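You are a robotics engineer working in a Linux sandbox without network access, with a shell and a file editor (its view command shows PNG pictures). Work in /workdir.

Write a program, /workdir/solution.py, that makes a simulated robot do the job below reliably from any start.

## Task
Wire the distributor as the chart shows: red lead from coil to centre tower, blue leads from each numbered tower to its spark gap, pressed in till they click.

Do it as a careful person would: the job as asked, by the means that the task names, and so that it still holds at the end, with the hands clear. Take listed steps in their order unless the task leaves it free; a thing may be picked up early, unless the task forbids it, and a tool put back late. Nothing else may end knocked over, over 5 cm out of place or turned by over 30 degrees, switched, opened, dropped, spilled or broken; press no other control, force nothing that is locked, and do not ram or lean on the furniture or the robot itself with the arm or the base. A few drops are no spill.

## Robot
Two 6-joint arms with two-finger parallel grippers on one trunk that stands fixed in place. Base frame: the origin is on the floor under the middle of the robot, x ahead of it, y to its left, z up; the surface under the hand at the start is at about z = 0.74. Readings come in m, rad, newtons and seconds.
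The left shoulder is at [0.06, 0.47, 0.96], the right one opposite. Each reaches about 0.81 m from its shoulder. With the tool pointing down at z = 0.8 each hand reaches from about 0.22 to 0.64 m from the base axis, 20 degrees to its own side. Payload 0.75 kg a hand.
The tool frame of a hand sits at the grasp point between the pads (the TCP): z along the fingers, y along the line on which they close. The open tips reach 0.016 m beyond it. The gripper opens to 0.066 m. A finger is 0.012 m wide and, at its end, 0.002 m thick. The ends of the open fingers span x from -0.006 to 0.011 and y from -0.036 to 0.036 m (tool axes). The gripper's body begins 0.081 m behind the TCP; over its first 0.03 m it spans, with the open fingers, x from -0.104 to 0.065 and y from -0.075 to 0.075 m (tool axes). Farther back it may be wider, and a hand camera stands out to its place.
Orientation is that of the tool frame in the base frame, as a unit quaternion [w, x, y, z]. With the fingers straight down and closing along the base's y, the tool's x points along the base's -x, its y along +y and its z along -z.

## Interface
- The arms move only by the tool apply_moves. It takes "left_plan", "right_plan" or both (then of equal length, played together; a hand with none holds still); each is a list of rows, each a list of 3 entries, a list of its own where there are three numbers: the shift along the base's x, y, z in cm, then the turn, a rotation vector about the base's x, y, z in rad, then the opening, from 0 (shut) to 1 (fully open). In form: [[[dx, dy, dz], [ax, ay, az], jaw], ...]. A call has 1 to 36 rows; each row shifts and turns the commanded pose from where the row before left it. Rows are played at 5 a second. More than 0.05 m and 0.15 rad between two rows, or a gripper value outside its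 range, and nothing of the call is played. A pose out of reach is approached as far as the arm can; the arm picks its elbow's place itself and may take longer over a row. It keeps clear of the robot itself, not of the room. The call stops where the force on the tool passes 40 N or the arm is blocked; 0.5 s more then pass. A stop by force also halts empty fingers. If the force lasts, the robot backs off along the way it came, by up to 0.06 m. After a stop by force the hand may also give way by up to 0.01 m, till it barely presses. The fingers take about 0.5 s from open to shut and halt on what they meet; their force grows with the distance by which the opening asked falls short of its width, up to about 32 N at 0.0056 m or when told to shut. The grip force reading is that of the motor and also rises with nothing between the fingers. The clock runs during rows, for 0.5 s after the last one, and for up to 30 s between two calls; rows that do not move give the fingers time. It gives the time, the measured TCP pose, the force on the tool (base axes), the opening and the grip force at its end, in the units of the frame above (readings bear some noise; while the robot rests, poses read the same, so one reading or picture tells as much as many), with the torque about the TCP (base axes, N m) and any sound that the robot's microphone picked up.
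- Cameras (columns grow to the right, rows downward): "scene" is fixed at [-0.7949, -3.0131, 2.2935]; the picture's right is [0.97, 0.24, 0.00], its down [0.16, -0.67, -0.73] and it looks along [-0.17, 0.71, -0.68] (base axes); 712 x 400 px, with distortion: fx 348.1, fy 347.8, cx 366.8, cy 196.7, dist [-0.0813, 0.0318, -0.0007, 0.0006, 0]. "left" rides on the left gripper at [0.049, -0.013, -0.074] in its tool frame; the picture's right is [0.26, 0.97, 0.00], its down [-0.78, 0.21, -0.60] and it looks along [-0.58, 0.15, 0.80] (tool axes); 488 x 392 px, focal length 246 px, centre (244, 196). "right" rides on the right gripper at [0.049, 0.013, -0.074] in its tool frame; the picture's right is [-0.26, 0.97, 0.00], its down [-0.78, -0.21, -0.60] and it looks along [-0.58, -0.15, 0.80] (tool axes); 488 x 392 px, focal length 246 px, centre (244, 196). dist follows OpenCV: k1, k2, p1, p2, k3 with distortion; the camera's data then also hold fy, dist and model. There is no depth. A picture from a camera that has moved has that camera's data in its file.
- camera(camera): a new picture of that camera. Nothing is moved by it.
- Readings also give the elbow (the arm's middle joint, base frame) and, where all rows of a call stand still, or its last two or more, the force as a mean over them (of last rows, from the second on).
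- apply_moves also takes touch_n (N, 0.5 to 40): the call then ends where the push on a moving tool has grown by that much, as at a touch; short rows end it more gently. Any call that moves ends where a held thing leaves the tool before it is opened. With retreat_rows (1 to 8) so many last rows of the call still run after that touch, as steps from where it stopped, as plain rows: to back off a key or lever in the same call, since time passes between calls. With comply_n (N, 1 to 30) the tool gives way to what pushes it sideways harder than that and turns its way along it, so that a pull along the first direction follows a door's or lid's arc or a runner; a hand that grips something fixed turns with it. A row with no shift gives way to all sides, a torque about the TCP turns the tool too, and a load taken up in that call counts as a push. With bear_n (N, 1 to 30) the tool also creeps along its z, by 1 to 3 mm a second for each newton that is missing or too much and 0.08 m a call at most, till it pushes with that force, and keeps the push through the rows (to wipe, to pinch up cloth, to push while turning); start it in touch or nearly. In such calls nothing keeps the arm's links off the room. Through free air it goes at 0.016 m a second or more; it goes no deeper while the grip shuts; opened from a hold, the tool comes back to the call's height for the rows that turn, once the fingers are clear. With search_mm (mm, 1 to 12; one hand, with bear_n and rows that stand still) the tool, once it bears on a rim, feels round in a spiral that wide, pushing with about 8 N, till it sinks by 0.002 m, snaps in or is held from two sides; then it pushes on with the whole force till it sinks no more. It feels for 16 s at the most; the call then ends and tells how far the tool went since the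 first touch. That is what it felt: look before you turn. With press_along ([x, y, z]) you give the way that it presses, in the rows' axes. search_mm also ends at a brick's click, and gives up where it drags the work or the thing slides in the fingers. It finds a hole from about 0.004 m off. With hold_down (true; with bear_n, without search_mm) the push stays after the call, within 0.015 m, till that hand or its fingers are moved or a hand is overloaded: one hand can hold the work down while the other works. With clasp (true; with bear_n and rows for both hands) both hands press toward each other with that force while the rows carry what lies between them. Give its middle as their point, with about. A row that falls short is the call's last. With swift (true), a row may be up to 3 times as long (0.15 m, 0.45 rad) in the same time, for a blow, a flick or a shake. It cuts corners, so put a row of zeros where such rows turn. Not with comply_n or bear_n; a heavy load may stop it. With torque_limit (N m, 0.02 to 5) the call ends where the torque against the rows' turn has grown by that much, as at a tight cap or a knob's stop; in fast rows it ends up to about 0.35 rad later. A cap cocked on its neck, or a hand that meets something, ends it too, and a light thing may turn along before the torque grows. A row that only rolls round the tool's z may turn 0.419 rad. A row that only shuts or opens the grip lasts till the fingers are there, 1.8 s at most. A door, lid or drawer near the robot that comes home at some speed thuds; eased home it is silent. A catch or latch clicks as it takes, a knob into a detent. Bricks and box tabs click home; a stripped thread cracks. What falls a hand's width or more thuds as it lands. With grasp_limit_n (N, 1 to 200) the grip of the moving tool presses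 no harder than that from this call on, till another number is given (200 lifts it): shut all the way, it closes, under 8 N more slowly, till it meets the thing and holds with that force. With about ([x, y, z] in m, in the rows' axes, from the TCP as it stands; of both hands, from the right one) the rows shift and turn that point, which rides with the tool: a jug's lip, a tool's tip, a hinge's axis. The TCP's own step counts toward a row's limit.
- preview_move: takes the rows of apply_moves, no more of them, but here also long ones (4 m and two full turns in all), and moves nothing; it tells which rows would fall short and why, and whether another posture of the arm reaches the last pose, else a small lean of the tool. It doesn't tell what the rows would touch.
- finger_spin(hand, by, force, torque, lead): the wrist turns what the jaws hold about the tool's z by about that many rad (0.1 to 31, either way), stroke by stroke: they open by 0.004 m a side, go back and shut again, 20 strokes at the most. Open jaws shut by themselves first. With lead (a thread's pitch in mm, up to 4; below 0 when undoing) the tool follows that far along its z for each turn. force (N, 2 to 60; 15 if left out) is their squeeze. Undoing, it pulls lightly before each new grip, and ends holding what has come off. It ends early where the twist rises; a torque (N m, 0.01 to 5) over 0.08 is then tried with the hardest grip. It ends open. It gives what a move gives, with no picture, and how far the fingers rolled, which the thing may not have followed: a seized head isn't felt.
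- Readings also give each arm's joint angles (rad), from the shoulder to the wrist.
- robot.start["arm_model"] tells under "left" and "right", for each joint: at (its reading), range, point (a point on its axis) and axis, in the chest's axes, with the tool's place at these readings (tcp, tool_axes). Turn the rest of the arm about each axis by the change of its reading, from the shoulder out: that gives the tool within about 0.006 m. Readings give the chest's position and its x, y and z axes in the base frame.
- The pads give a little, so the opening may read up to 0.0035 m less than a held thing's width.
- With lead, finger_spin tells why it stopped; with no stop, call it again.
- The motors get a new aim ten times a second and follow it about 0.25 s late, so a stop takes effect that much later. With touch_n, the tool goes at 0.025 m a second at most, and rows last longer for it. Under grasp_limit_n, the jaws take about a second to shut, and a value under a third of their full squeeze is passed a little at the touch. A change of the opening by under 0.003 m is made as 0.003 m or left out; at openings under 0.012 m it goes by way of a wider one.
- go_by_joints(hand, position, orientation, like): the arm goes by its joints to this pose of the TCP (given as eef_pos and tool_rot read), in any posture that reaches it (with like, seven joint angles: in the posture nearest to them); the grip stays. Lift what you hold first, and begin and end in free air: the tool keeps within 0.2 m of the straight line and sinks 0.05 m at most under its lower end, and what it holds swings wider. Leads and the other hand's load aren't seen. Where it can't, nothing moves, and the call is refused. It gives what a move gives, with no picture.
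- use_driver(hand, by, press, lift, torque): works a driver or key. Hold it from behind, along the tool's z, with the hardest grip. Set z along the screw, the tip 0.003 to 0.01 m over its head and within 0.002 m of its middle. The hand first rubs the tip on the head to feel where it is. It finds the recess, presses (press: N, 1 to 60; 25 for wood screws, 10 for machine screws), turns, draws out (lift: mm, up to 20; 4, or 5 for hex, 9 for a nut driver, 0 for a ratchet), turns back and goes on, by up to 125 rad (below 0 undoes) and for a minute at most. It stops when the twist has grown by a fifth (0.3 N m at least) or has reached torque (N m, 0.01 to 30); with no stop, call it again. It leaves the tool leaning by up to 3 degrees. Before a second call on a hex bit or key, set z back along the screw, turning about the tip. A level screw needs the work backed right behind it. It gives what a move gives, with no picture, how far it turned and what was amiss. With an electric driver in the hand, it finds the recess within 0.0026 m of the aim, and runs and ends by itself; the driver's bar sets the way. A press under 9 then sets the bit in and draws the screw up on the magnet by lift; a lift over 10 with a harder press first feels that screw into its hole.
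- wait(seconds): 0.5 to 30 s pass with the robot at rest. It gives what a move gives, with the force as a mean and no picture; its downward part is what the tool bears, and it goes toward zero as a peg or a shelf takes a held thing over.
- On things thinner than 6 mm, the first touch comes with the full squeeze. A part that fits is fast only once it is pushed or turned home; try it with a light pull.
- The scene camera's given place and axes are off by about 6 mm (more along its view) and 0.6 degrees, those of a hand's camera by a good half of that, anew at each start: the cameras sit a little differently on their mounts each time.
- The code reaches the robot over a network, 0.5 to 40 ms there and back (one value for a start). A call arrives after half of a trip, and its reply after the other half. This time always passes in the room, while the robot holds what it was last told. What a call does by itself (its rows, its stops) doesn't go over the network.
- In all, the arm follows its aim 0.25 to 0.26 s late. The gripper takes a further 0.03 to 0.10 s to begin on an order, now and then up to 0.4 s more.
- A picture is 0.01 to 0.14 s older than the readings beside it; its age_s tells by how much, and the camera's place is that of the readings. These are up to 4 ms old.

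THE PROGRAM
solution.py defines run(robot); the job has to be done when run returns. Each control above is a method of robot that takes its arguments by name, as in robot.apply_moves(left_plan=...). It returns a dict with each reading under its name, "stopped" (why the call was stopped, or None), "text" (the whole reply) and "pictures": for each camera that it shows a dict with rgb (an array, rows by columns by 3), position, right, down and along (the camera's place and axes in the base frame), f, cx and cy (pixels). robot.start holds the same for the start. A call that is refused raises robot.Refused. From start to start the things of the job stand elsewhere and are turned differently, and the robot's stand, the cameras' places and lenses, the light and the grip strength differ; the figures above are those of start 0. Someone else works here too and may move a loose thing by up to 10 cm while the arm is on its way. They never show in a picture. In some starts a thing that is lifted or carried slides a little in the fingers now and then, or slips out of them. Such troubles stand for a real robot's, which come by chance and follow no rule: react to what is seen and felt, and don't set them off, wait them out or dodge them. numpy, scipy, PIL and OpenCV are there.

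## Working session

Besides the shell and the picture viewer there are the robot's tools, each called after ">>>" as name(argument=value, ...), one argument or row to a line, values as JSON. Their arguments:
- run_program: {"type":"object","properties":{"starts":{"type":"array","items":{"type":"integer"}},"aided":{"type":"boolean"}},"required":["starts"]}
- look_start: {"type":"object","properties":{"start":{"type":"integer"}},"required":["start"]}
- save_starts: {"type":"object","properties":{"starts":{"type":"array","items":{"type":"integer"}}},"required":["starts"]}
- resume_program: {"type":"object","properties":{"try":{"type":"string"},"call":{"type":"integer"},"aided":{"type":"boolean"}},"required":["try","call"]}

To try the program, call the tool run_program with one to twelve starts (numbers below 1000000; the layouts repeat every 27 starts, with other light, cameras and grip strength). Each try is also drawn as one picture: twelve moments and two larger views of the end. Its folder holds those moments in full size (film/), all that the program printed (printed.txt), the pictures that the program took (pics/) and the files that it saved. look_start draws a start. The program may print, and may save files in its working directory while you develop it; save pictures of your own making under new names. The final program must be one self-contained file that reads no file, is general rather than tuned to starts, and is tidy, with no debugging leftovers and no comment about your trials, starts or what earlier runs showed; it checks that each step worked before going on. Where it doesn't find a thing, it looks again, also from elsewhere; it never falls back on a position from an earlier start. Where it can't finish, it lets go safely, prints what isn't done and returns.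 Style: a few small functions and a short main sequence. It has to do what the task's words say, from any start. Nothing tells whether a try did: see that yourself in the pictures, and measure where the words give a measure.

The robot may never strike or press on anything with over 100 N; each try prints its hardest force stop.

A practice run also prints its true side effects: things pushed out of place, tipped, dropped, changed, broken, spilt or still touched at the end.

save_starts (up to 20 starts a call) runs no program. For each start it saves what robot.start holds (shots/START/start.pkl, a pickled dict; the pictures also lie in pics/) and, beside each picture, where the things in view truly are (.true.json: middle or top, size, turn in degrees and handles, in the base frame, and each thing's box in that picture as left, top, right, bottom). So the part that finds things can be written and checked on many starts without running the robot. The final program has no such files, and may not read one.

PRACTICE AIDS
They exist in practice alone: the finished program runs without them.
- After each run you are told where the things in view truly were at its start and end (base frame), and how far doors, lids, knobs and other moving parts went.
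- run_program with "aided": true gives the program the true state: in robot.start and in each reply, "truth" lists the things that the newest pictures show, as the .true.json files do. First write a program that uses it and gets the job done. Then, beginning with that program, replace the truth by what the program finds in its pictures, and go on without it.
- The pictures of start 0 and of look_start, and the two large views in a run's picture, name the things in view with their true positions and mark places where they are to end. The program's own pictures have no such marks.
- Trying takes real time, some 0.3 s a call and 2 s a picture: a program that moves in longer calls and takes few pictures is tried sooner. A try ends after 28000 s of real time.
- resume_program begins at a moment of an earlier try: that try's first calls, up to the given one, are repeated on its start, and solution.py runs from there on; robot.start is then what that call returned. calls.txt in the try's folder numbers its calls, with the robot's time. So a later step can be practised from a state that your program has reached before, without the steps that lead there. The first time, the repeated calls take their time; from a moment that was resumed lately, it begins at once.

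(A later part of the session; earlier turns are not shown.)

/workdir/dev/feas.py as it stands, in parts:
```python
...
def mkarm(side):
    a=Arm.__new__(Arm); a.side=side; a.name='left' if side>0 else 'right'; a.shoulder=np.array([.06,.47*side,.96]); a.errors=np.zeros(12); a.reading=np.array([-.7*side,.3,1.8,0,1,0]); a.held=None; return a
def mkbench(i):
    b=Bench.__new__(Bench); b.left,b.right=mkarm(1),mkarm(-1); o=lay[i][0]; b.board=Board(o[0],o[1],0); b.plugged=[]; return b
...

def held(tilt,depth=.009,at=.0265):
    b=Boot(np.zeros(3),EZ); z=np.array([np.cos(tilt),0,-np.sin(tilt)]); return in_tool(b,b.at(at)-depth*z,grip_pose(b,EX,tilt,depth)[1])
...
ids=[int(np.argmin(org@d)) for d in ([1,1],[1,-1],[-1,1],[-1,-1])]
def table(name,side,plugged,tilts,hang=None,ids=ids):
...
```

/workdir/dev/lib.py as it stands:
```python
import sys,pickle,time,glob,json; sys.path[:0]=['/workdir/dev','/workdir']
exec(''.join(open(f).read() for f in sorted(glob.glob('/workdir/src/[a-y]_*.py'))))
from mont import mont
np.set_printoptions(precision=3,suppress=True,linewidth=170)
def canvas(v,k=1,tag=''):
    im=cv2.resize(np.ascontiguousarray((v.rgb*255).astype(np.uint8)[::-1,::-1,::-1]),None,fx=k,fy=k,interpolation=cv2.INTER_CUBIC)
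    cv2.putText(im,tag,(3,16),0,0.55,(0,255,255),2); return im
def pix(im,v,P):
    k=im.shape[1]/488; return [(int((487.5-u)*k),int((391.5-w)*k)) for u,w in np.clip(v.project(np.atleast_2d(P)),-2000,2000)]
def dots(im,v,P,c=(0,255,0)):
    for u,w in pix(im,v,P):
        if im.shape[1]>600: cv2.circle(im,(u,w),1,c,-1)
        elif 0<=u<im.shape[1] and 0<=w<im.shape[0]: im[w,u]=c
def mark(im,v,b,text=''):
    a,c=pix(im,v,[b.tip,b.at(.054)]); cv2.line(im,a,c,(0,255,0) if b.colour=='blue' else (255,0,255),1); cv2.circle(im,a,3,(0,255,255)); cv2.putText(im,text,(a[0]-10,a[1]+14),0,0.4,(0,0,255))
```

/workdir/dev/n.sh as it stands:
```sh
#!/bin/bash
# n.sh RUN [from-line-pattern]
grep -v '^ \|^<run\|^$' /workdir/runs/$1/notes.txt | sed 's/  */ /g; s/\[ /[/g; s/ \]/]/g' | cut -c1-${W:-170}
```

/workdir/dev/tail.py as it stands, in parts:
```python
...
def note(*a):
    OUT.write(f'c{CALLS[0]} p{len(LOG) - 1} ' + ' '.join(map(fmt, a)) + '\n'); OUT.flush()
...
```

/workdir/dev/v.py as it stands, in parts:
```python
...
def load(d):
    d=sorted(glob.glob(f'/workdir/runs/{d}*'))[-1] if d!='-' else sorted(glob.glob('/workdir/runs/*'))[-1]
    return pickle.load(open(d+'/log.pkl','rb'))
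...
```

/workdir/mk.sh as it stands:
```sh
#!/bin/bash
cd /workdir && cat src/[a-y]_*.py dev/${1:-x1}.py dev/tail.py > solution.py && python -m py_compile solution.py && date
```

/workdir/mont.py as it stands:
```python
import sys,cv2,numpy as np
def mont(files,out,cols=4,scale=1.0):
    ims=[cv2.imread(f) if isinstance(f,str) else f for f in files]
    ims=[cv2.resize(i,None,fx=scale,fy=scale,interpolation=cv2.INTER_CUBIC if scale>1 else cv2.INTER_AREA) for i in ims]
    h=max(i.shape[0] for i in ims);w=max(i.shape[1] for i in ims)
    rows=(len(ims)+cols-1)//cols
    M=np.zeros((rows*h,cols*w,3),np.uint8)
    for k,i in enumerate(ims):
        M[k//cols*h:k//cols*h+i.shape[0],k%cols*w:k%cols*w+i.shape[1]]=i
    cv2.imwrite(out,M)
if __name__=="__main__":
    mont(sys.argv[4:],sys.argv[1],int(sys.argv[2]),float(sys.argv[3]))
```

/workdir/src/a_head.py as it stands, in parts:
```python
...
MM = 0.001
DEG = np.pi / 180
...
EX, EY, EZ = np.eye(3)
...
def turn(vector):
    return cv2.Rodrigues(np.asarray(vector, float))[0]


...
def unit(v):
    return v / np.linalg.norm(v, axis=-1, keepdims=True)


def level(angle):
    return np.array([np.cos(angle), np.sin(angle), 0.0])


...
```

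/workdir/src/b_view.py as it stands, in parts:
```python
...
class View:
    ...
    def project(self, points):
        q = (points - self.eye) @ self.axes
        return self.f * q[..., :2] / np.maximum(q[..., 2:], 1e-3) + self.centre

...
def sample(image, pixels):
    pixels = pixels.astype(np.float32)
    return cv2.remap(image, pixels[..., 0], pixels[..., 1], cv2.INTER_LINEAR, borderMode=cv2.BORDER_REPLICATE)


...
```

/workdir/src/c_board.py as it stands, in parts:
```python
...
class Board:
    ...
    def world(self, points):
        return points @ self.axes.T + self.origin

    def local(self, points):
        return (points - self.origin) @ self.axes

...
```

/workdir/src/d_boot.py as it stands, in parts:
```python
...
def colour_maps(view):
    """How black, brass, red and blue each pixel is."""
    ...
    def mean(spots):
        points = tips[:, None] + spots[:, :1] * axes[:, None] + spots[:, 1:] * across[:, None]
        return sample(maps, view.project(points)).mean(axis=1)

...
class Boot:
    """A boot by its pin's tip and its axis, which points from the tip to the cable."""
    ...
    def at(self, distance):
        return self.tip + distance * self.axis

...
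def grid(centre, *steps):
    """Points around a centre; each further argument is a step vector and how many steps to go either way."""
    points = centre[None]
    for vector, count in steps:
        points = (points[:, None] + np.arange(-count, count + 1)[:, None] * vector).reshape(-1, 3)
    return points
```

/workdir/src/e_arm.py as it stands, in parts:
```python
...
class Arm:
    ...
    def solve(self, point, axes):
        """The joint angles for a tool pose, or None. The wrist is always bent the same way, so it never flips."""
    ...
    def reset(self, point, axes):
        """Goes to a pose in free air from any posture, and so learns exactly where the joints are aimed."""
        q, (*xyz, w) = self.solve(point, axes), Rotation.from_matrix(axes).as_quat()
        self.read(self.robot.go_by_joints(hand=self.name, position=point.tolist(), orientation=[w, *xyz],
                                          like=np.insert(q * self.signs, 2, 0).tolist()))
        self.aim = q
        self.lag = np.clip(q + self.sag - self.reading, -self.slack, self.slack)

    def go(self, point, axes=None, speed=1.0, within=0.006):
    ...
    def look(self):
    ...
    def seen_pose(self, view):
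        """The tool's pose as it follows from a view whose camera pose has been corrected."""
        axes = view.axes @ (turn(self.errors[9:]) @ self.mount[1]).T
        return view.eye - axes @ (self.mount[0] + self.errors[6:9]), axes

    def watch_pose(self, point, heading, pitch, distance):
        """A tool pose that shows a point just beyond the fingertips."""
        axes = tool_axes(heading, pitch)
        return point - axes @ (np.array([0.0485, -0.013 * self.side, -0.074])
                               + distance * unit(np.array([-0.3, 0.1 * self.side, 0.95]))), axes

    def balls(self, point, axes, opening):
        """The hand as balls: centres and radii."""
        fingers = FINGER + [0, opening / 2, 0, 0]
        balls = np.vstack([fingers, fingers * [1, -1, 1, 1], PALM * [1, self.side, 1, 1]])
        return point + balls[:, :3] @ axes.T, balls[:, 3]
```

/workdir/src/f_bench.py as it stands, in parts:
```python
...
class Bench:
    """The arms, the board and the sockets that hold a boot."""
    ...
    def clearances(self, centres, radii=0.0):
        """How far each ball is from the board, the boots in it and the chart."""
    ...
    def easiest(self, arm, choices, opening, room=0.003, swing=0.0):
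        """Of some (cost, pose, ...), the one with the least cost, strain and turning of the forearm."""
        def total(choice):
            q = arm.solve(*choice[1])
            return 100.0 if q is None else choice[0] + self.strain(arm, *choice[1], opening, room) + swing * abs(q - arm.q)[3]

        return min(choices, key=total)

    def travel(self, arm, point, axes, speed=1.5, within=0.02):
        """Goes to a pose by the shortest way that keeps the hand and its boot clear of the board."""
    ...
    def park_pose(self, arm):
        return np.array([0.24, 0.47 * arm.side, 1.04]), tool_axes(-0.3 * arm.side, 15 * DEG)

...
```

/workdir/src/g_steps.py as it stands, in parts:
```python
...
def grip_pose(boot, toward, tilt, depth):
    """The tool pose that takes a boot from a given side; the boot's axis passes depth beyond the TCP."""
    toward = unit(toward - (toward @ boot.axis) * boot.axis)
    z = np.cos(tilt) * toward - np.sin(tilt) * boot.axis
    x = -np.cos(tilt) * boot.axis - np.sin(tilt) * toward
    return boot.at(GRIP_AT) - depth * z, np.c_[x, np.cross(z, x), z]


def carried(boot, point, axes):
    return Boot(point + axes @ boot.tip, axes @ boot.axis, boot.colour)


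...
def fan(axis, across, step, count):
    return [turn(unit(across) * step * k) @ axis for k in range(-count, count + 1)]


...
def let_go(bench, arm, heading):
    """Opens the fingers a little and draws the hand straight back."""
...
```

```bash
cd /workdir; dev/n.sh 020_start4 | grep -v 'refound\|tilts' | cut -c1-150 | sed 's/^c[0-9]* //' | awk '/ off /{o=o" "$0; next} {if(o){n=split(o,a," p"); print "  "n-1" offs, last p"a[n]; o=""} print}' | tail -105
```

```text
p33 lowered
  2 offs, last p35 off [-0.2 0.1 -2.9] [0.2 -0.9] 136 0.84
p35 press 4/2 7/8 11/3 15/4 16/5* 18/7*
  1 offs, last p36 off [-0.7 0.3 -13.8] [0.8 -0.5] 119 0.80
p36 held [23.5 -0.1 25.]
p37 ===== gap 1 198.10
p40 ((blue [0.346 0.3 0.747] 6.56 0.99) (blue [0.351 0.257 0.747] 6.30 0.96))
p43 held [19.6 0.8 29.5] [-0.78 -0.025 -0.625] 0.02
p43 heading -19.87 0.00
p45 slack [3. 15. 3. 3. 2. 2.] [-2. 25. 7. -2. 0. -6.]
  3 offs, last p49 off [0.4 -1.2 6.3] [1.5 -0.4] 222 0.77
p49 lowered
  6 offs, last p55 off [1.2 -0.1 -2.5] [2.4 -1.6] 214 0.78
p55 press 1/9 2/8 3/7 5/8 6/7 9/8 12/5 16/4 15/11* 18/7*
  1 offs, last p56 off [0.1 -0.3 -14.5] [1.6 0.2] 187 0.71
p56 held [20.8 -0.1 27.9]
p56 ===== tower 1 272.60
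p57 hanging -80.00 (([-16.9 72.2 37.8] [0.049 0.105 0.993] blue 0.77) ([-98.7 54.7 82.7] [0.299 0.104 0.949] blue 0.22))
p57 take -60.00 38.00 0.00
p60 held [23.9 -0.5 23.4] [-0.791 0.021 -0.611] 0.02
p60 heading -29.87 0.00
p60 way 2 -0.31
p60 slack [3. 17. 4. 2. 2. 2.] [-0. 24. 17. 7. -6. -6.]
  3 offs, last p64 off [0.8 -0.6 3.8] [0.5 -0.5] 56 0.83
p64 lowered
  3 offs, last p67 off [0.2 -0.1 -3.8] [0.1 -0.6] 71 0.78
p67 press 8/1 12/4 15/2 17/4* 24/2*
  1 offs, last p68 off [-0.7 0.5 -13.9] [1. -0.7] 74 0.74
p68 held [23.2 -0.3 24.]
p69 ===== tower 2 68.90
p72 ((blue [0.37 -0.385 0.747] -9.71 0.98) (blue [0.367 -0.318 0.747] -19.60 0.97) (blue [0.382 -0.277 0.747] -19.57 0.96) (blue [0.439 -0.482 0.
p75 held [22.2 -1.4 29.8] [-0.781 0.01 -0.625] 0.02
p75 heading 72.13 0.00
p77 slack [1. 10. 10. 4. 8. 2.] [1. 20. 7. -3. 2. -5.]
  1 offs, last p79 off [0.4 -0.2 5.5] [-0.1 0.2] 149 0.72
p79 lowered
  1 offs, last p80 off [-0.2 -0.5 -3.9] [1.2 0.4] 152 0.61
p80 press 3/5 3/6 7/6 8/4 13/6 14/8 16/4* 20/6*
  1 offs, last p81 off [-0.6 -1.5 -14.] [1. 1.1] 142 0.63
p81 held [22.5 -1.1 29.4]
p81 ===== gap 2 416.00
p82 hanging 30.00 (([-58.7 11.5 106.9] [-0.044 0.128 0.991] blue 0.81))
p82 take 95.00 38.00 0.17
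p85 held [22.1 -1.8 25.5] [-0.799 0.032 -0.6] 0.02
p85 heading 30.13 0.72
p85 slack [4. 12. 6. 6. 3. 4.] [2. 19. 0. 23. -3. -27.]
  4 offs, last p90 off [1.2 0.3 3.6] [0.3 0.4] 149 0.71
p90 lowered
  4 offs, last p94 off [0.2 -0.1 -3.8] [-0.2 0.9] 149 0.68
p94 press 6/6 4/8 8/6 14/2 16/0 18/6 17/7* 19/10*
  1 offs, last p95 off [-1.8 -0.5 -13.9] [1.3 0.3] 134 0.75
p95 held [22.5 -0.8 25.]
p96 ===== tower 3 511.40
p99 ((blue [0.362 -0.429 0.747] -9.04 0.99) (blue [0.367 -0.319 0.747] -19.68 0.98) (blue [0.369 -0.385 0.747] -9.59 0.96) (blue [0.382 -0.277 0.
p102 held [21.6 -1.6 31.6] [-0.788 0.017 -0.616] 0.02
p102 heading 55.13 0.00
p104 slack [1. 16. 9. 8. 6. 6.] [2. 24. 4. -6. 4. 6.]
  3 offs, last p108 off [-0.7 0.4 3.8] [-0.1 0.2] 127 0.75
p108 lowered
  1 offs, last p109 off [-0.3 -0.2 -3.3] [0.3 0.2] 132 0.74
p109 press 8/5 12/2 14/3 16/2 19/4* 24/5*
  1 offs, last p110 off [-0.4 -0.2 -14.2] [1.1 0.2] 131 0.71
p110 held [21.2 -1.2 31.9]
p110 ===== gap 3 572.40
p111 hanging 55.00 (([124.1 -53. 71.2] [0.179 -0.165 0.97] blue 0.90))
p111 take 60.00 22.00 6.61
p111 way 2 -1.40
p114 held [21.4 -1.7 20.2] [-0.931 0.029 -0.365] 0.02
p114 heading 85.13 6.33
p114 way 8 -3.85
p114 slack [3. 11. 5. 2. 2. 2.] [2. 15. 8. -4. -2. 1.]
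  2 offs, last p117 off [2. 0.5 5.4] [1. 0.] 101 0.63
p117 lowered
  12 offs, last p129 off [0.8 0.3 4.1] [-0.2 -1.1] 135 0.58
p129 lowered
  4 offs, last p133 off [0.4 1.7 -2.8] [0. -1.4] 112 0.54
p133 press 2/6 5/5 4/7 7/4 6/9 10/4 12/5 13/4 16/5 19/5 19/8 23/3* 24/5*
  1 offs, last p134 off [-4.1 -3.1 -13.7] [-1.3 1.] 133 0.67
p134 held [21.4 -1.8 19.9]
p135 ===== gap 4 653.20
p138 ((blue [0.369 -0.385 0.747] -9.70 0.96) (blue [0.362 -0.428 0.747] -9.26 0.95))
p141 held [21.3 -1.2 28.9] [-0.784 0.006 -0.62] 0.02
p141 heading 20.13 0.00
p143 slack [3. 10. 7. 8. 2. 4.] [-0. 17. 3. 13. -3. -10.]
  3 offs, last p147 off [0.5 1.7 4.4] [0.2 0.4] 176 0.80
p147 lowered
  1 offs, last p148 off [-0.5 0. -2.6] [0.2 1.2] 153 0.76
p148 press 4/3 4/7 5/8 8/4 10/3 11/8 10/7* 14/3*
  1 offs, last p149 off [-1.1 -0. -14.2] [1. 1.4] 121 0.77
p149 held [21.2 -0.7 29.]
p149 ===== tower 4 721.20
p150 hanging 65.00 (([-40.8 -188.9 26.8] [0.097 -0.17 0.981] blue 0.89) ([4.8 -92.6 73.6] [-0.642 0.292 0.709] red 0.28))
p150 take 45.00 38.00 0.00
p153 held [24.5 -0.2 25.8] [-0.785 -0.03 -0.619] 0.02
p153 heading 75.13 0.00
p153 way 2 1.05
p153 slack [4. 15. 4. 7. 2. 5.] [-4. 22. 9. -2. -0. -5.]
  6 offs, last p160 off [2.8 -0. 5.1] [-0.2 -0.3] 156 0.65
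p160 lowered
  1 offs, last p161 off [-0.2 -0.5 -4.2] [0.6 0.1] 116 0.50
p161 press 6/2 10/2 15/2 17/3 17/7* 20/5*
  1 offs, last p162 off [-0.9 -1.2 -13.8] [1.7 0.8] 95 0.47
p162 held [24.6 -0.4 25.7]
p162 !! (stopped in row 6 (right hand): the force on the tool passed its limit at 50 N (the readings are from after the stop); the commanded pose
p162 EXC Trouble('the right arm did not get through its move (stopped in row 6 (right hand): the force on the tool passed its limit at 50 N (the 
```

```bash
cd /workdir && dev/n.sh 020_start5 | tail -22; echo; dev/n.sh 020_start11 | tail -5; echo;  dev/n.sh 020_start15 | tail -14
```

```text
c159 p48 off [-1.1 0.4 -14.5] [1.4 -0.9] 182 0.51
c159 p48 held [23.6 -0.1 30.2]
c162 p48 ===== tower 1 262.60
c162 p48 tilts (1.58 1.41 0.97 0.58)
c166 p49 hanging -80.00 (([-41.8 82.6 38.6] [0.074 0.118 0.99] blue 0.91))
c166 p49 take -60.00 38.00 0.00
c168 p50 refound [-42.8 86.9 39.9] [0.058 0.169 0.984] 0.80
c170 p51 refound [-42.8 87. 39.9] [0.058 0.163 0.985] 0.67
c173 p52 held [21.7 0.1 28.3] [-0.794 -0.012 -0.608] 0.02
c173 p52 heading -19.82 0.50
c173 p52 way 2 0.00
c178 p52 slack [4. 17. 10. 2. 4. 4.] [0. 22. 8. 5. 1. -6.]
c181 p54 off [0.4 0.5 8.4] [0.1 0.3] 57 0.74
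c183 p55 off [1.3 -1.9 6.1] [0.2 0.1] 64 0.79
c185 p56 off [-0. 0.5 6.2] [0.1 0.4] 65 0.74
c186 p56 lowered
c187 p57 off [-0.4 0.3 -4.5] [0.5 -0.5] 92 0.72
c195 p57 press 11/3 14/4 16/4 19/2 22/6 22/7* 27/2*
c196 p58 off [-0.7 0.6 -13.9] [1.1 -0.7] 86 0.73
c196 p58 held [21. 0.2 29.1]
c200 p58 !! (stopped in row 14 (left hand): the force on the tool passed its limit at 40 N (the readings are from after the stop); the commanded pose is now the me)
c200 p58 EXC Trouble('the left arm did not get through its move (stopped in row 14 (left hand): the force on the tool passed its limit at 40 N (the readings are fr (overv

c114 p33 ===== gap 1 200.60
c120 p36 ((blue [0.271 0.381 0.748] 3.44 0.94) (blue [0.268 0.426 0.747] 4.41 0.94))
c120 p36 tilts (1.33 0.67 0.00 0.58)
c130 p39 !! (stopped in row 7 (left hand): the held thing left the tool; the commanded pose is now the measured one)
c130 p39 EXC Trouble('the left arm did not get through its move (stopped in row 7 (left hand): the held thing left the tool; the commanded pose is now the measured (first

c115 p32 ===== gap 1 204.60
c121 p35 ((blue [0.302 0.465 0.746] -3.96 0.95) (blue [0.299 0.419 0.746] -3.76 0.95))
c121 p35 tilts (1.33 0.67 0.00 0.58)
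c131 p38 held [24.6 -0.1 29.] [-0.781 0.002 -0.625] 0.02
c131 p38 heading -18.93 0.00
c139 p40 slack [1. 12. 6. 6. 5. 3.] [-1. 21. 4. -5. -2. 1.]
c142 p42 off [1.3 -1.1 8.9] [0.5 -0.8] 184 0.58
c144 p43 off [1.3 0.4 3.1] [-0. -1.2] 177 0.59
c146 p44 off [-0. -3. 3.6] [0.2 0.5] 181 0.61
c148 p45 off [0.6 -1.4 3.4] [0.1 0.3] 171 0.63
c149 p45 lowered
c150 p46 off [-0.3 -0.2 -4.1] [0.2 -0.5] 176 0.50
c159 p46 press 5/4 6/6 8/3 10/5 14/1 17/1 14/13* 14/8*
c160 p47 EXC Trouble("the boot can't be made out between the fingers") (first_end plug push_home pin_offset measure_held) 795
```

```bash
cd /workdir && python dev/v.py 020_start4 64,69,78,82,96,111,117,134,135,150,160,162 4 1 && cp pics/a.png pics/b.png; python dev/v.py 020_start15 36,37,38,39,42,46,47 4 1; cp pics/a.png pics/c.png;  python dev/v.py 020_start11 37,38,39 3 1; python dev/mont.py pics/d.png 1 1 pics/c.png pics/a.png
```

```text
python3.13: can't open file '/workdir/dev/mont.py': [Errno 2] No such file or directory
```

View /workdir/pics/b.png

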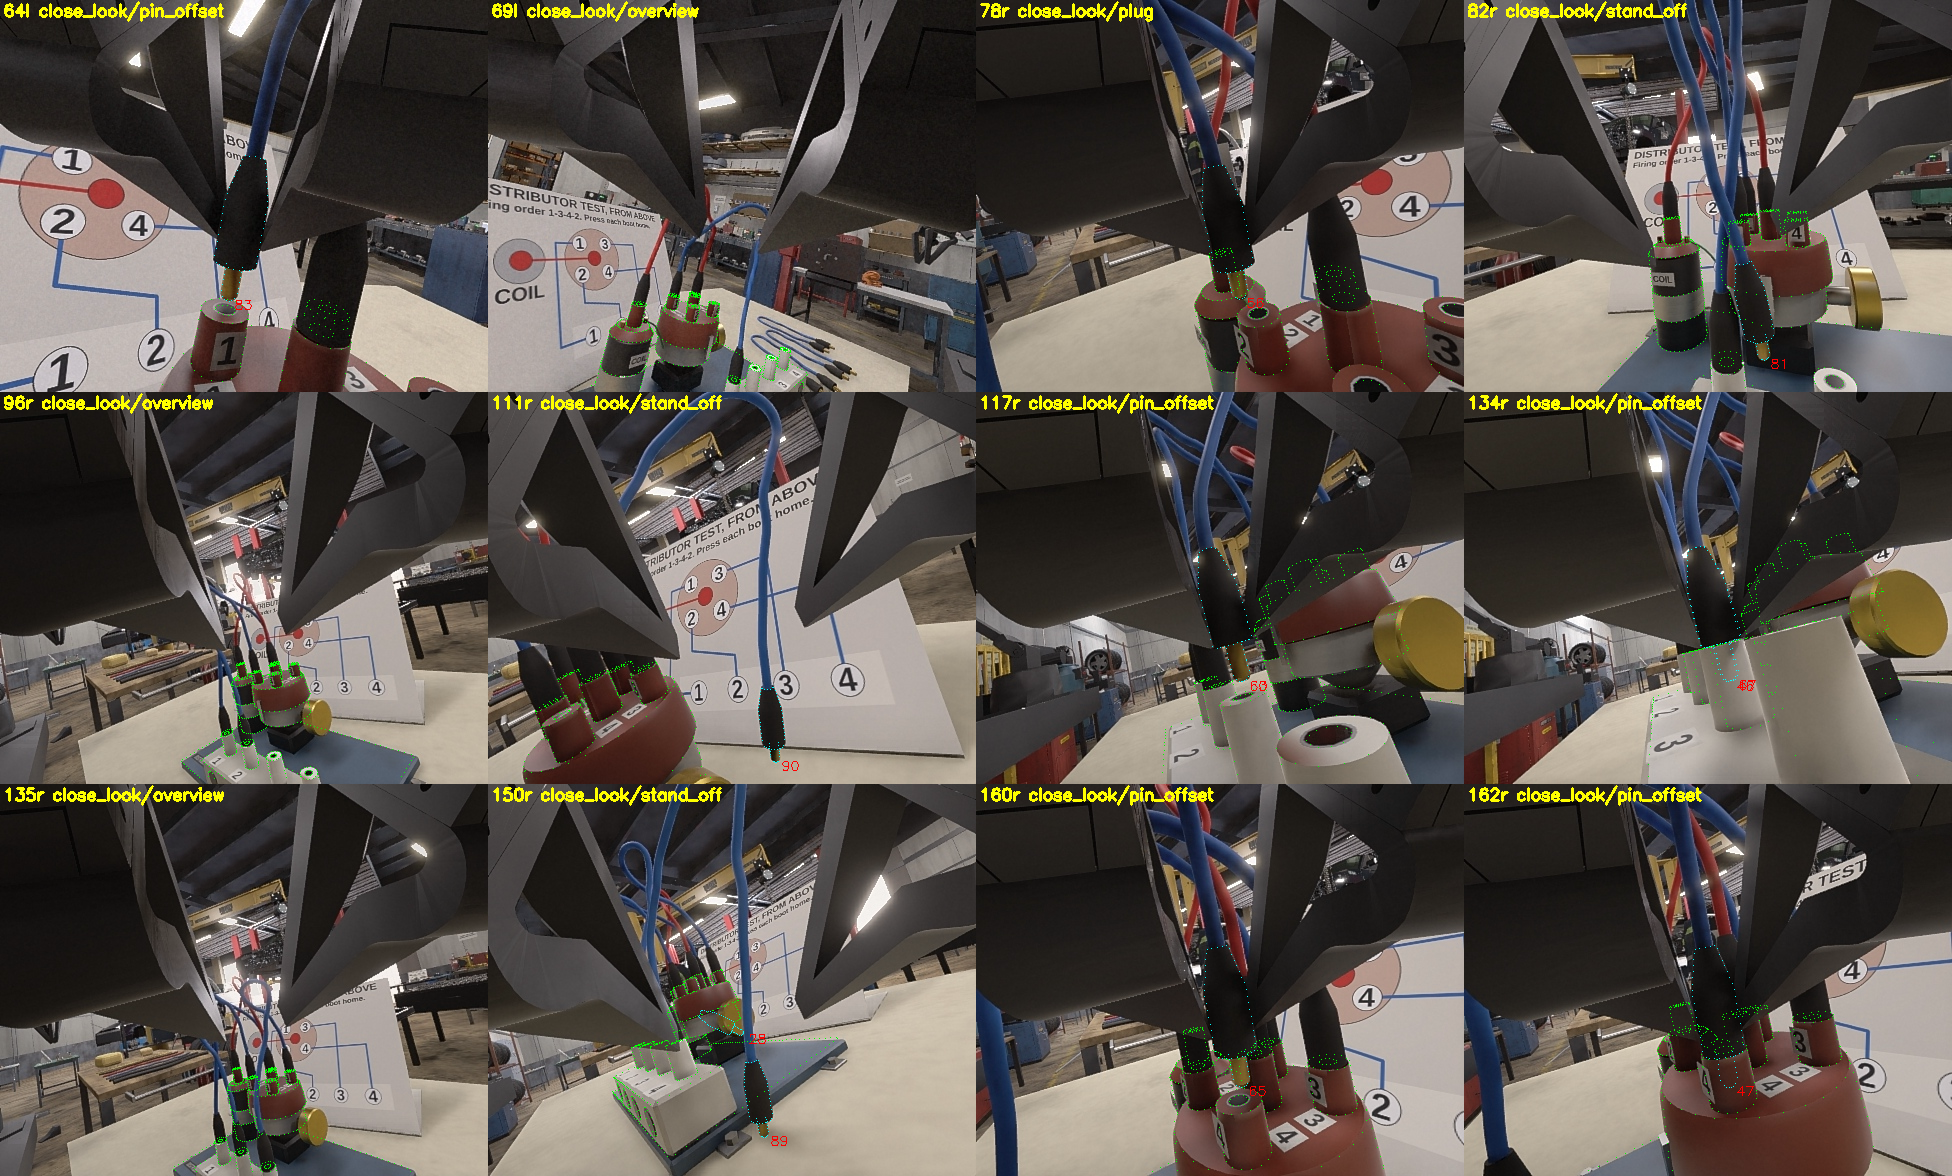

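View /workdir/pics/d.png

```text
The path /workdir/pics/d.png does not exist. Please provide a valid path.
```

```bash
cd /workdir && python dev/v.py 020_start15 38,42,46,47 4 1; cp pics/a.png pics/c.png;  python dev/v.py 020_start11 37,38,39 4 1; python mont.py pics/d.png 1 1 pics/c.png pics/a.png; cat > dev/q1.py <<'EOF'
from feas import *
b=mkbench(4); b.plugged=['coil','centre tower','tower 1','tower 2','tower 3','gap 1','gap 2']; arm=b.right; b.board=Board(.482,-.063,0)
boot=Boot(np.zeros(3),np.array([.179,-.165,.97])); boot.tip=b.board.world(np.array([124,-53,71])*MM)-.027*boot.axis
for t in (22,38):
  for h in range(10,110,10):
    pose=grip_pose(boot,level(h*DEG),t*DEG,.008); c,r=arm.balls(*pose,.028); cl=b.clearances(c,r); i=cl.argmin()
    print(t,h,i,(cl.min()/MM).round(1),(b.board.local(c[i])/MM).round(),arm.solve(*pose))
EOF
python dev/q1.py; python -c "
import pickle,numpy as np
lay=pickle.load(open('dev/layouts.pkl','rb'))
for i in range(27):
    o,c=lay[i][:2]
    if c: print(i,((np.array(c['centre'][:2])-o[:2])*1e3).round(),c['yaw'],c['size'],end=' | ')
"
```

```text
22 10 35 -12.7 [ 14. -60.  77.] [ 0.681  0.822  1.497 -2.073  0.387  2.536]
22 20 35 -15.3 [ 16. -79.  74.] None
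22 30 12 -11.0 [ 50. -75. 101.] None
22 40 9 -10.0 [ 63. -76.  80.] [ 0.481  0.842  1.558  2.485  0.499 -2.411]
22 50 9 -6.1 [ 68. -86.  77.] [ 0.418  0.886  1.496  2.172  0.634 -2.226]
22 60 8 0.7 [ 82. -84.  74.] [ 0.363  0.946  1.394  1.933  0.78  -2.102]
22 70 32 -15.0 [ 138. -173.   93.] [ 0.319  1.026  1.247  1.743  0.934 -2.005]
22 80 32 -27.0 [ 157. -170.   90.] [ 0.286  1.131  1.044  1.59   1.098 -1.913]
22 90 31 -27.0 [ 152. -164.   92.] None
22 100 33 -35.0 [ 156. -205.  102.] None
38 10 35 -14.8 [ 19. -65. 107.] [ 0.631  0.803  1.349 -0.674  0.286  1.118]
38 20 35 -19.0 [ 22. -84. 103.] None
38 30 9 -10.0 [ 66. -67.  98.] [ 0.525  0.792  1.422  1.106  0.175 -0.923]
38 40 9 -10.0 [ 68. -77.  96.] [ 0.471  0.814  1.403  1.371  0.336 -1.32 ]
38 50 9 -5.1 [ 72. -87.  94.] [ 0.421  0.854  1.348  1.383  0.51  -1.461]
38 60 32 -8.7 [ 132. -164.  124.] [ 0.376  0.911  1.256  1.336  0.686 -1.532]
38 70 32 -25.6 [ 149. -163.  121.] [ 0.34   0.987  1.121  1.271  0.865 -1.57 ]
38 80 32 -27.0 [ 165. -159.  119.] [ 0.313  1.089  0.931  1.204  1.053 -1.583]
38 90 34 -27.3 [ 142. -236.  170.] None
38 100 33 -35.0 [ 159. -190.  143.] None
0 [255. -14.] -79.0 [0.42, 0.193, 0.265] | 1 [272.  79.] -90.0 [0.42, 0.193, 0.265] | 2 [ 252. -114.] -92.0 [0.42, 0.193, 0.265] | 3 [249. 113.] -86.0 [0.42, 0.193, 0.265] | Traceback (most recent call last):
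  File "<string>", line 6, in <module>
    if c: print(i,((np.array(c['centre'][:2])-o[:2])*1e3).round(),c['yaw'],c['size'],end=' | ')
                                                                           ~^^^^^^^^
KeyError: 'size'
```

View /workdir/pics/d.png

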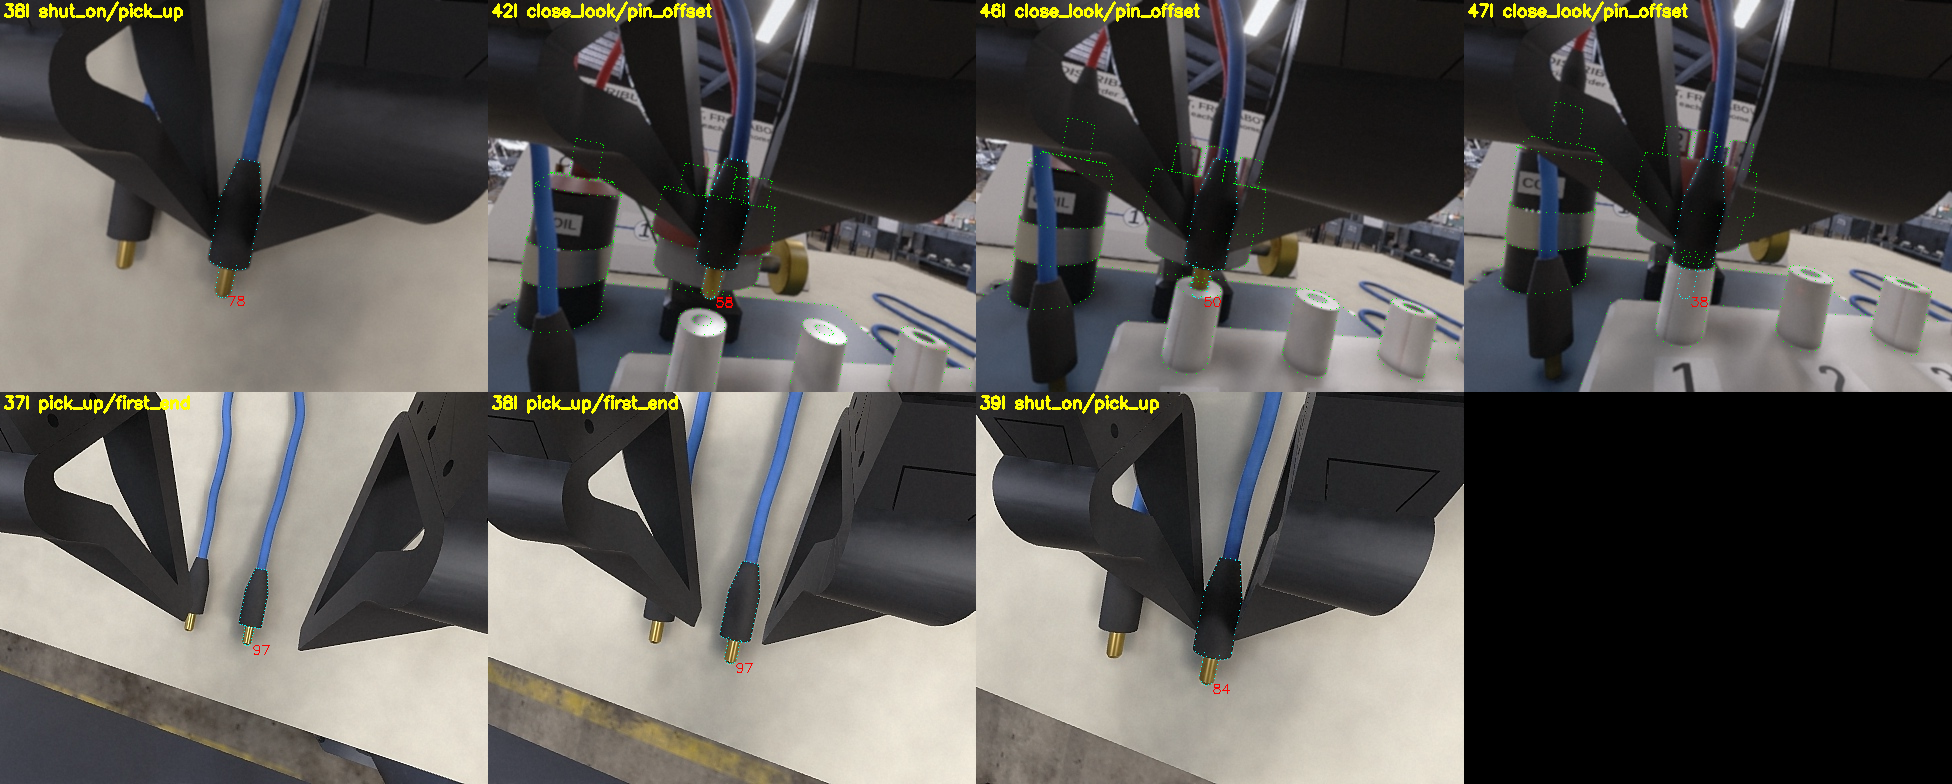

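```bash
cd /workdir && sed -i 's/at=.0265/at=.0285/' dev/feas.py && cat > dev/q2.py <<'EOF'
from feas import *
import feas
feas.H=np.arange(-30,121,5)
K,C='coil','centre tower'; T=lambda n:f'tower {n}'; G=lambda n:f'gap {n}'
print(' '*14+('    '+''.join('|' if h%30==0 else ' ' for h in feas.H))*3)
P=[K,C,G(1),G(2),T(1),T(2)]
table(G(3),-1,P,(30,38,45))
for h in (50,60,70,80):
    d=(h-90)*DEG; table(G(3),-1,P+[G(3)],(30,38,45),(-64+60*np.cos(d),-78+60*np.sin(d),41,h-90),ids=ids[:3:2])
table(T(3),-1,P+[G(3)],(22,30,38))
table(T(2),-1,[K,C,G(1),T(1)],(22,30,38))
table(T(4),-1,P+[G(3),T(3),G(4)],(22,30,38))
table(G(2),-1,P[:3]+[T(1),T(2)],(22,30,38))
EOF
python dev/q2.py | sed 's/np.float64//g' | cut -c1-130
```

```text
                  |     |     |     |     |     |    |     |     |     |     |     |    |     |     |     |     |     |
gap 3 R ['coil', 'centre tower', 'gap 1', 'gap 2', 'tower 1', 'tower 2'] None
[ 0.38 -0.06]  30:5555555555555wwwwwww55555555555 38:555555555555555wwww555555555555 45:5555555555555555ww5555555555555
[0.38 0.14]    30:   555555555555555www5555555555 38:  w555555555555555www5555555555 45:  r55555555555555wwww5555555555
[ 0.49 -0.06]  30:5555555555555wwww55555555555555 38:55555555555555ww555555555555555 45:5555555555555wwww55555555555555
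[0.48 0.14]    30:    5555555555555ww555555555555 38:    55555555555wwwww55555555555 45:    r555555555555w5555555555555
gap 3 R ['coil', 'centre tower', 'gap 1', 'gap 2', 'tower 1', 'tower 2', 'gap 3'] ((-18.037333412861322), (-116.56725658119235), 4
[ 0.38 -0.06]  30:XXXXXXXXXXXXXXXXXXXXXXXXX14320X 38:XXXXXXXXXXXXXXXXXXXXXXXXX156667 45:XXXXXXXXXXXXXXXXXXXXXXXX0356667
[ 0.49 -0.06]  30:XXXXXXXXXXXXXXXXXXXXXXXXX14320X 38:XXXXXXXXXXXXXXXXXXXXXXXXX156667 45:XXXXXXXXXXXXXXXXXXXXXXXX0356667
gap 3 R ['coil', 'centre tower', 'gap 1', 'gap 2', 'tower 1', 'tower 2', 'gap 3'] ((-12.03847577293368), (-108.0), 41, -30)
[ 0.38 -0.06]  30:XXXXXXXXXXXXXXXXXXXXXXXX1586432 38:XXXXXXXXXXXXXXXXXXXXXXX03799999 45:XXXXXXXXX01XXXXXXXX012347999999
[ 0.49 -0.06]  30:XXXXXXXXXXXXXXXXXXXXXXXX1586432 38:XXXXXXXXXXXXXXXXXXXXXXX03799999 45:XXXXXXXXXwwXXXXXXXX012347999999
gap 3 R ['coil', 'centre tower', 'gap 1', 'gap 2', 'tower 1', 'tower 2', 'gap 3'] ((-7.618442752845496), (-98.52120859954013), 41,
[ 0.38 -0.06]  30:XXXXXXXXXXXXXXXXXXXXXXXX3999864 38:XXXXXXXXXXXwwXXXXXX012358999999 45:XXXXXXXXXXXwwXXXXXX156799999999
[ 0.49 -0.06]  30:XXXXXXXXXXXXXXXXXXXXXXXX3999864 38:XXXXXXXXXXXwwXXXXXX012358999999 45:XXXXXXXXXXXwwXXXXXX156799999999
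gap 3 R ['coil', 'centre tower', 'gap 1', 'gap 2', 'tower 1', 'tower 2', 'gap 3'] ((-4.911534819267516), (-88.41889066001582), 41,
[ 0.38 -0.06]  30:XXXXXXXXXXXXXXXXXXXXXXX27999987 38:XXXXXXXXXXXXwwwXXXXX35799999875 45:XXXXXXXXXXXXXXXXXXX159999999753
[ 0.49 -0.06]  30:XXXXXXXXXXXXXXXXXXXXXXX27999987 38:XXXXXXXXXXXXww1XXXXX35799999875 45:XXXXXXXXXXXXXXXXXXX159999999753
tower 3 R ['coil', 'centre tower', 'gap 1', 'gap 2', 'tower 1', 'tower 2', 'gap 3'] None
[ 0.38 -0.06]  22:XXXXXXXXX12555www55555552XXXXXX 30:XXXXXXXXX024555w555555552XXXXXX 38:XXXXXXXXX1235wwwww5555552XXXXXX
[0.38 0.14]    22:         1255555www555552XX     30:         r245555www555552X      38:          r3555555555555r      
[ 0.49 -0.06]  22:XXXXXXXXX1255ww5555555552XXX    30:XXXXXXXXX024wwww555555552XXX    38:XXXXXXXXX1235www555555552XXX   
[0.48 0.14]    22:            r55www55r           30:              rrrrr             38:                               
tower 2 R ['coil', 'centre tower', 'gap 1', 'tower 1'] None
[ 0.38 -0.06]  22:555555555555555www5521XXXXXXXXX 30:5555555555555555ww5420XXXXXXXXX 38:555555555555555wwww321XXXXXXXXX
[0.38 0.14]    22:           r55555wwww1XXXXX     30:            r55555w420XXXX      38:             r55555321XXX      
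[ 0.49 -0.06]  22: r555555555555www55521XXXXXXXX  30: r555555555555www55420XXXXXXXX  38: r555555555555www55321XXXXXXX  
[0.48 0.14]    22:              rr5w5rr           30:                                38:                               
tower 4 R ['coil', 'centre tower', 'gap 1', 'gap 2', 'tower 1', 'tower 2', 'gap 3', 'tower 3', 'gap 4'] None
[ 0.38 -0.06]  22:53103555545552XXXw555555555555X 30:555555555555555ww55555555555550 38:55555555555555wwww5555555555555
[0.38 0.14]    22:        545552XXX4w5555555555   30:        r55555555www55555555r   38:         r55555555555555555r   
[ 0.49 -0.06]  22:5310355554555wXXX4555555555555X 30:55555555555555w555555555555555r 38:5555555555555wwww5555555555555r
[0.48 0.14]    22:          5552XXXww55555w       30:           555555555555r        38:            rr5555555r         
gap 2 R ['coil', 'centre tower', 'gap 1', 'tower 1', 'tower 2'] None
[ 0.38 -0.06]  22:5555555555555wwwwwwwwwXXXXXXX25 30:555555555555555wwwww555XXXXX055 38:5555555555555555www555555555555
[0.38 0.14]    22:      w55555555555www5XXXXXXX25 30:      w555555555555ww55XXXXX055 38:      r55555555555wwww555555555
[ 0.49 -0.06]  22:5555555555555wwwwww555XXXXXXX25 30:55555555555555wwww55555XXXXX055 38:555555555555555ww55555555555555
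[0.48 0.14]    22:       w555555555ww555XXXXXXXw  30:       w55555555wwww555XXXXX0   38:       w55555555wwww55555555r  
```

```bash
cd /workdir && cat > dev/state.py <<'EOF'
# state.py RUN call plugged... -> prints python code that restores the bench
from v import *
log=[l for l in load(sys.argv[1]) if l['call']<=int(sys.argv[2])]
print("def restore(robot):\n    bench = Bench(robot); bench.board = Board(*%s); bench.plugged = %r" % ([float(x) for x in log[-1]['board']], sys.argv[3:]))
for n in ('left','right'):
    l=[l for l in log if l['arm']==n][-1]
    print(f"    bench.{n}.errors = np.array({l['errors'].tolist()}); bench.{n}.mount = np.array({l['mount'][0].tolist()}), np.array({l['mount'][1].tolist()})")
print("    return bench")
EOF
python dev/state.py 020_start5 196 coil "centre tower" "gap 1" "tower 1" > dev/x2.py; cat >> dev/x2.py <<'EOF'
def run(robot):
    bench = restore(robot); L, R = bench.left, bench.right; L.opening = 0
    R.reset(*bench.park_pose(R)); c = bench.board.world(np.array([0, .05, .2]))
    def watch(h, p, d):
        bench.travel(R, *bench.easiest(R, [(abs(a) + abs(b), R.watch_pose(c, h * DEG + a, p * DEG + b, d)) for a in np.arange(-.4, .41, .1) for b in np.arange(-.3, .31, .1)], .066, .03)[1]); R.look()
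    watch(90, 50, .36); watch(35, 45, .38)
    let_go(bench, L, -20 * DEG); R.look()
    p, axes = L.pose()
    for d in (.04, .08, .12):
        L.go(*bench.easiest(L, [(abs(a), (p - d * level(-20 * DEG), turn(EZ * a) @ axes)) for a in np.arange(-.4, .41, .1)], .024, .003, .5)[1], 1, .02); R.look(); note(L.force)
EOF
./mk.sh x2
```

```text
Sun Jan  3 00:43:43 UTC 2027
```

>>> resume_program(
  try="020_start5",
  call=196,
)

```text
start 5: the program ran to its end; ended at 343 s after 12 calls; force stops 1, the hardest at 40 N; side effects: wj lead is still touched; picture: runs/021_start5/film.png
truly, at the start (base frame, m): red ignition lead middle [0.4, 0.277, 0.744]; lead boot middle [0.292, 0.272, 0.748], turned -76.0 degrees; lead boot middle [0.303, 0.23, 0.748], turned -76.0 degrees; blue ignition lead middle [0.433, 0.44, 0.744]; lead boot middle [0.311, 0.416, 0.748], turned -69.0 degrees; lead boot middle [0.327, 0.375, 0.748], turned -69.0 degrees; blue ignition lead middle [0.454, -0.184, 0.744]; lead boot middle [0.333, -0.154, 0.748], turned -94.0 degrees; lead boot middle [0.33, -0.197, 0.748], turned -94.0 degrees; blue ignition lead middle [0.476, -0.314, 0.744]; lead boot middle [0.361, -0.267, 0.748], turned -102.0 degrees; lead boot middle [0.352, -0.31, 0.748], turned -102.0 degrees; blue ignition lead middle [0.441, -0.377, 0.744]; lead boot middle [0.319, -0.352, 0.748], turned -91.0 degrees; lead boot middle [0.318, -0.396, 0.748], turned -91.0 degrees
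truly, at the end (base frame, m): red ignition lead middle [0.532, 0.097, 1.0]; lead boot middle [0.53, 0.155, 0.898], turned -169.0 degrees; lead boot middle [0.53, 0.05, 0.901], turned -177.0 degrees; blue ignition lead middle [0.424, 0.102, 0.945]; lead boot middle [0.553, 0.074, 0.895], turned -69.0 degrees; lead boot middle [0.417, 0.065, 0.831], turned -111.0 degrees; blue ignition lead middle [0.454, -0.184, 0.744]; blue ignition lead middle [0.476, -0.314, 0.744]; blue ignition lead middle [0.441, -0.377, 0.744]; wiring chart middle [0.746, 0.1, 0.873], turned -97.0 degrees
Trouble('the left arm did not get through its move (stopped in row 4 (left hand): the force on the tool passed its limit at 40 N (the readings are fro
```

```bash
cd /workdir; dev/n.sh 021_start5; python dev/v.py 021_start5 0-5 3 1.3
```

```text
c11 p3 [17.4 -10. -13.6]
c12 p3 !! (stopped in row 4 (left hand): the force on the tool passed its limit at 40 N (the readings are from after the stop); the commanded pose is now the mea)
c12 p3 EXC Trouble('the left arm did not get through its move (stopped in row 4 (left hand): the force on the tool passed its limit at 40 N (the readings are fro (go move
```

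View /workdir/pics/a.png

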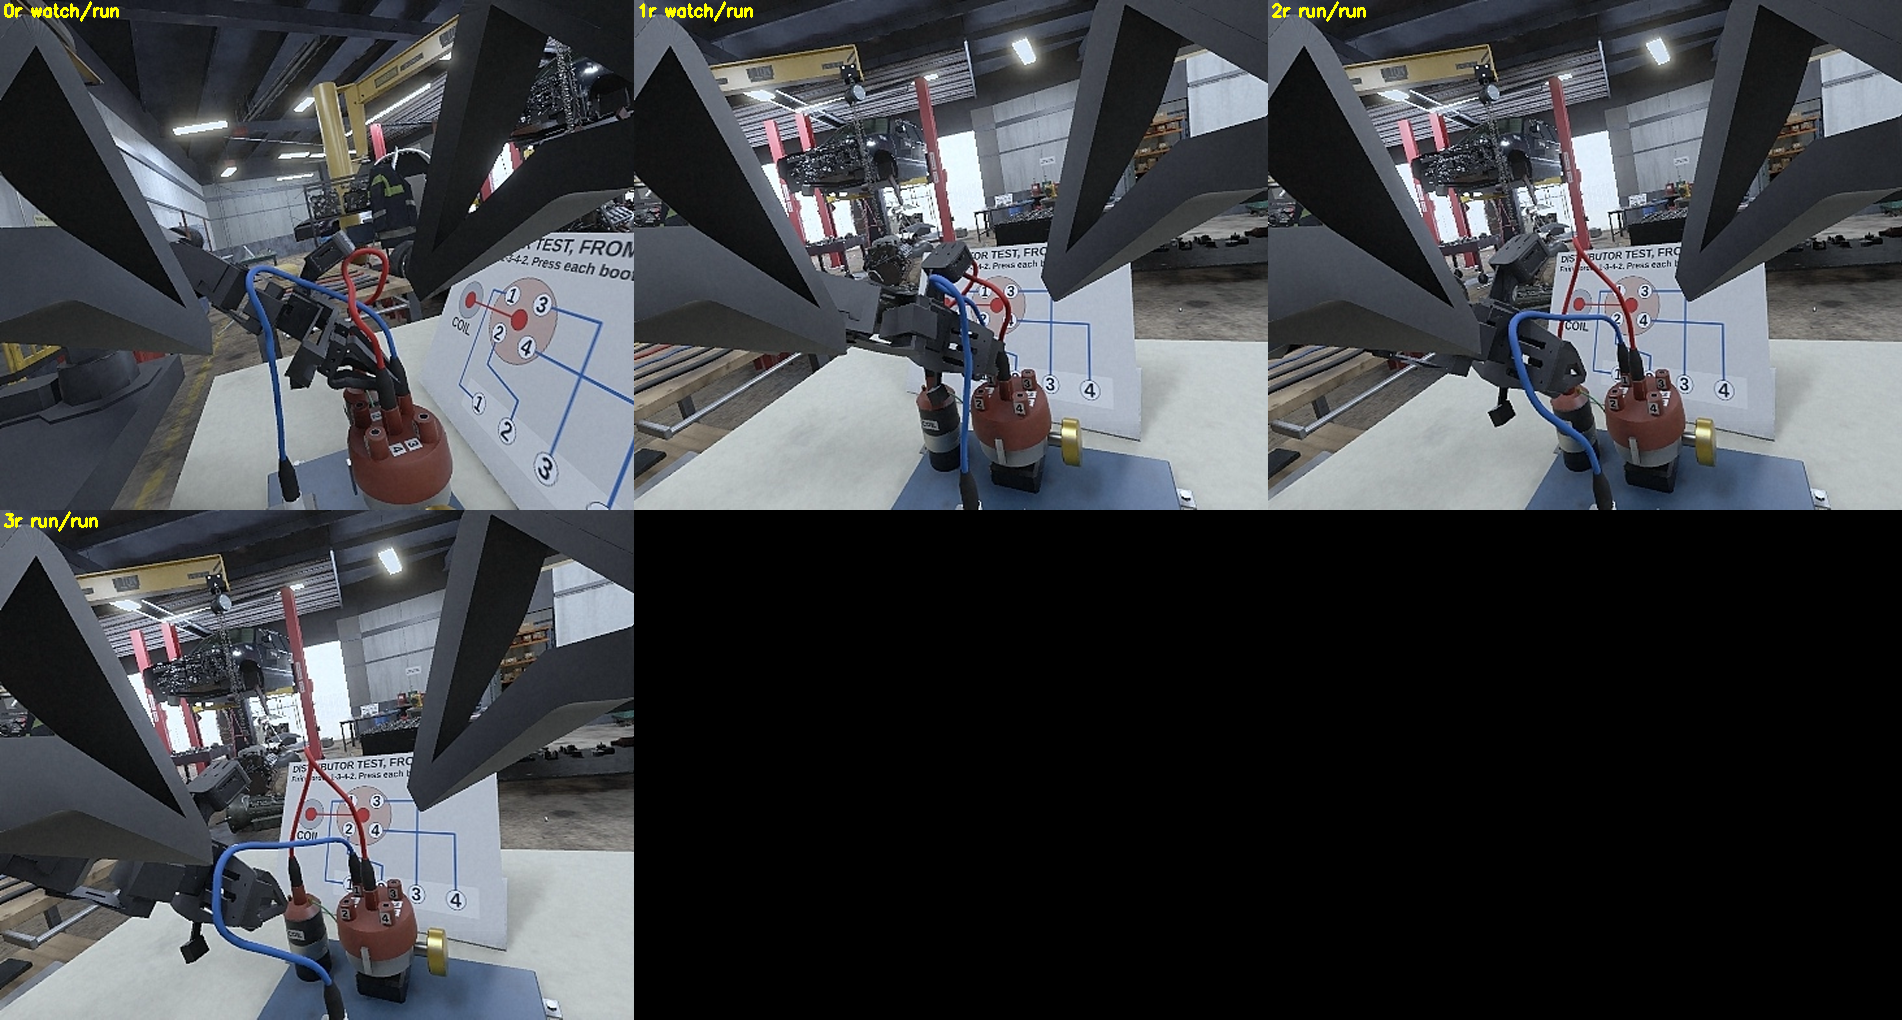

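```bash
cd /workdir && cat > dev/t_side.py <<'EOF'
from v import *
from feas import mkarm,held
def loose_side(arm, views, colour):
    seen = np.minimum(*[colour_maps(view)[..., 2 if colour == "red" else 3] for view in views])
    view = views[-1]; boot = carried(arm.held, *arm.seen_pose(view)); left = unit(np.cross(EZ, arm.seen_pose(view)[1][:, 2]))
    scores = {}
    for side in (1, -1):
        middles = grid(boot.at(0.012) + side * 0.062 * left, (left * 0.001, 42))
        best = 0
        for axis in fan(EZ, np.cross(left, EZ), 0.12, 3):
            line = middles[:, None] + np.arange(-0.008, 0.009, 0.002)[:, None] * axis
            on, a, b = (sample(seen, view.project(line + k * left)).mean(axis=1) for k in (0, 0.008, -0.008))
            best = max(best, (on - np.maximum(a, b)).max())
        scores[side] = best
    return scores
ims=[]
for run in sys.argv[1:]:
    log=load(run); ids=[i for i,l in enumerate(log) if l['tag'].startswith('first_end')]
    for n,(i,j) in enumerate(zip(ids[::2],ids[1::2])):
        l=log[j]; arm=mkarm(1 if l['arm']=='left' else -1); arm.errors=l['errors']; arm.mount=l['mount']; arm.held=held(38*DEG,.012)
        vs=[view(log[i]),view(l)]; sc=loose_side(arm,vs,'red' if n==0 else 'blue'); print(run,n,{k:round(float(v),2) for k,v in sc.items()})
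        ims+= [canvas(v,1,f'{run} {n}') for v in vs]
mont(ims,'pics/a.png',6,.6)
EOF
python dev/t_side.py 020_start4 019_start7 020_start15 020_start11
```

```text
020_start4 0 {1: 0.0, -1: 0.23}
020_start4 1 {1: 0.0, -1: 0.0}
020_start4 2 {1: 1.0, -1: 0.0}
020_start4 3 {1: 0.0, -1: 1.0}
020_start4 4 {1: 0.0, -1: 1.0}
019_start7 0 {1: 0.94, -1: 0.0}
020_start15 0 {1: 0.34, -1: 0.56}
020_start15 1 {1: 1.0, -1: 0.0}
020_start11 0 {1: 0.0, -1: 0.0}
```

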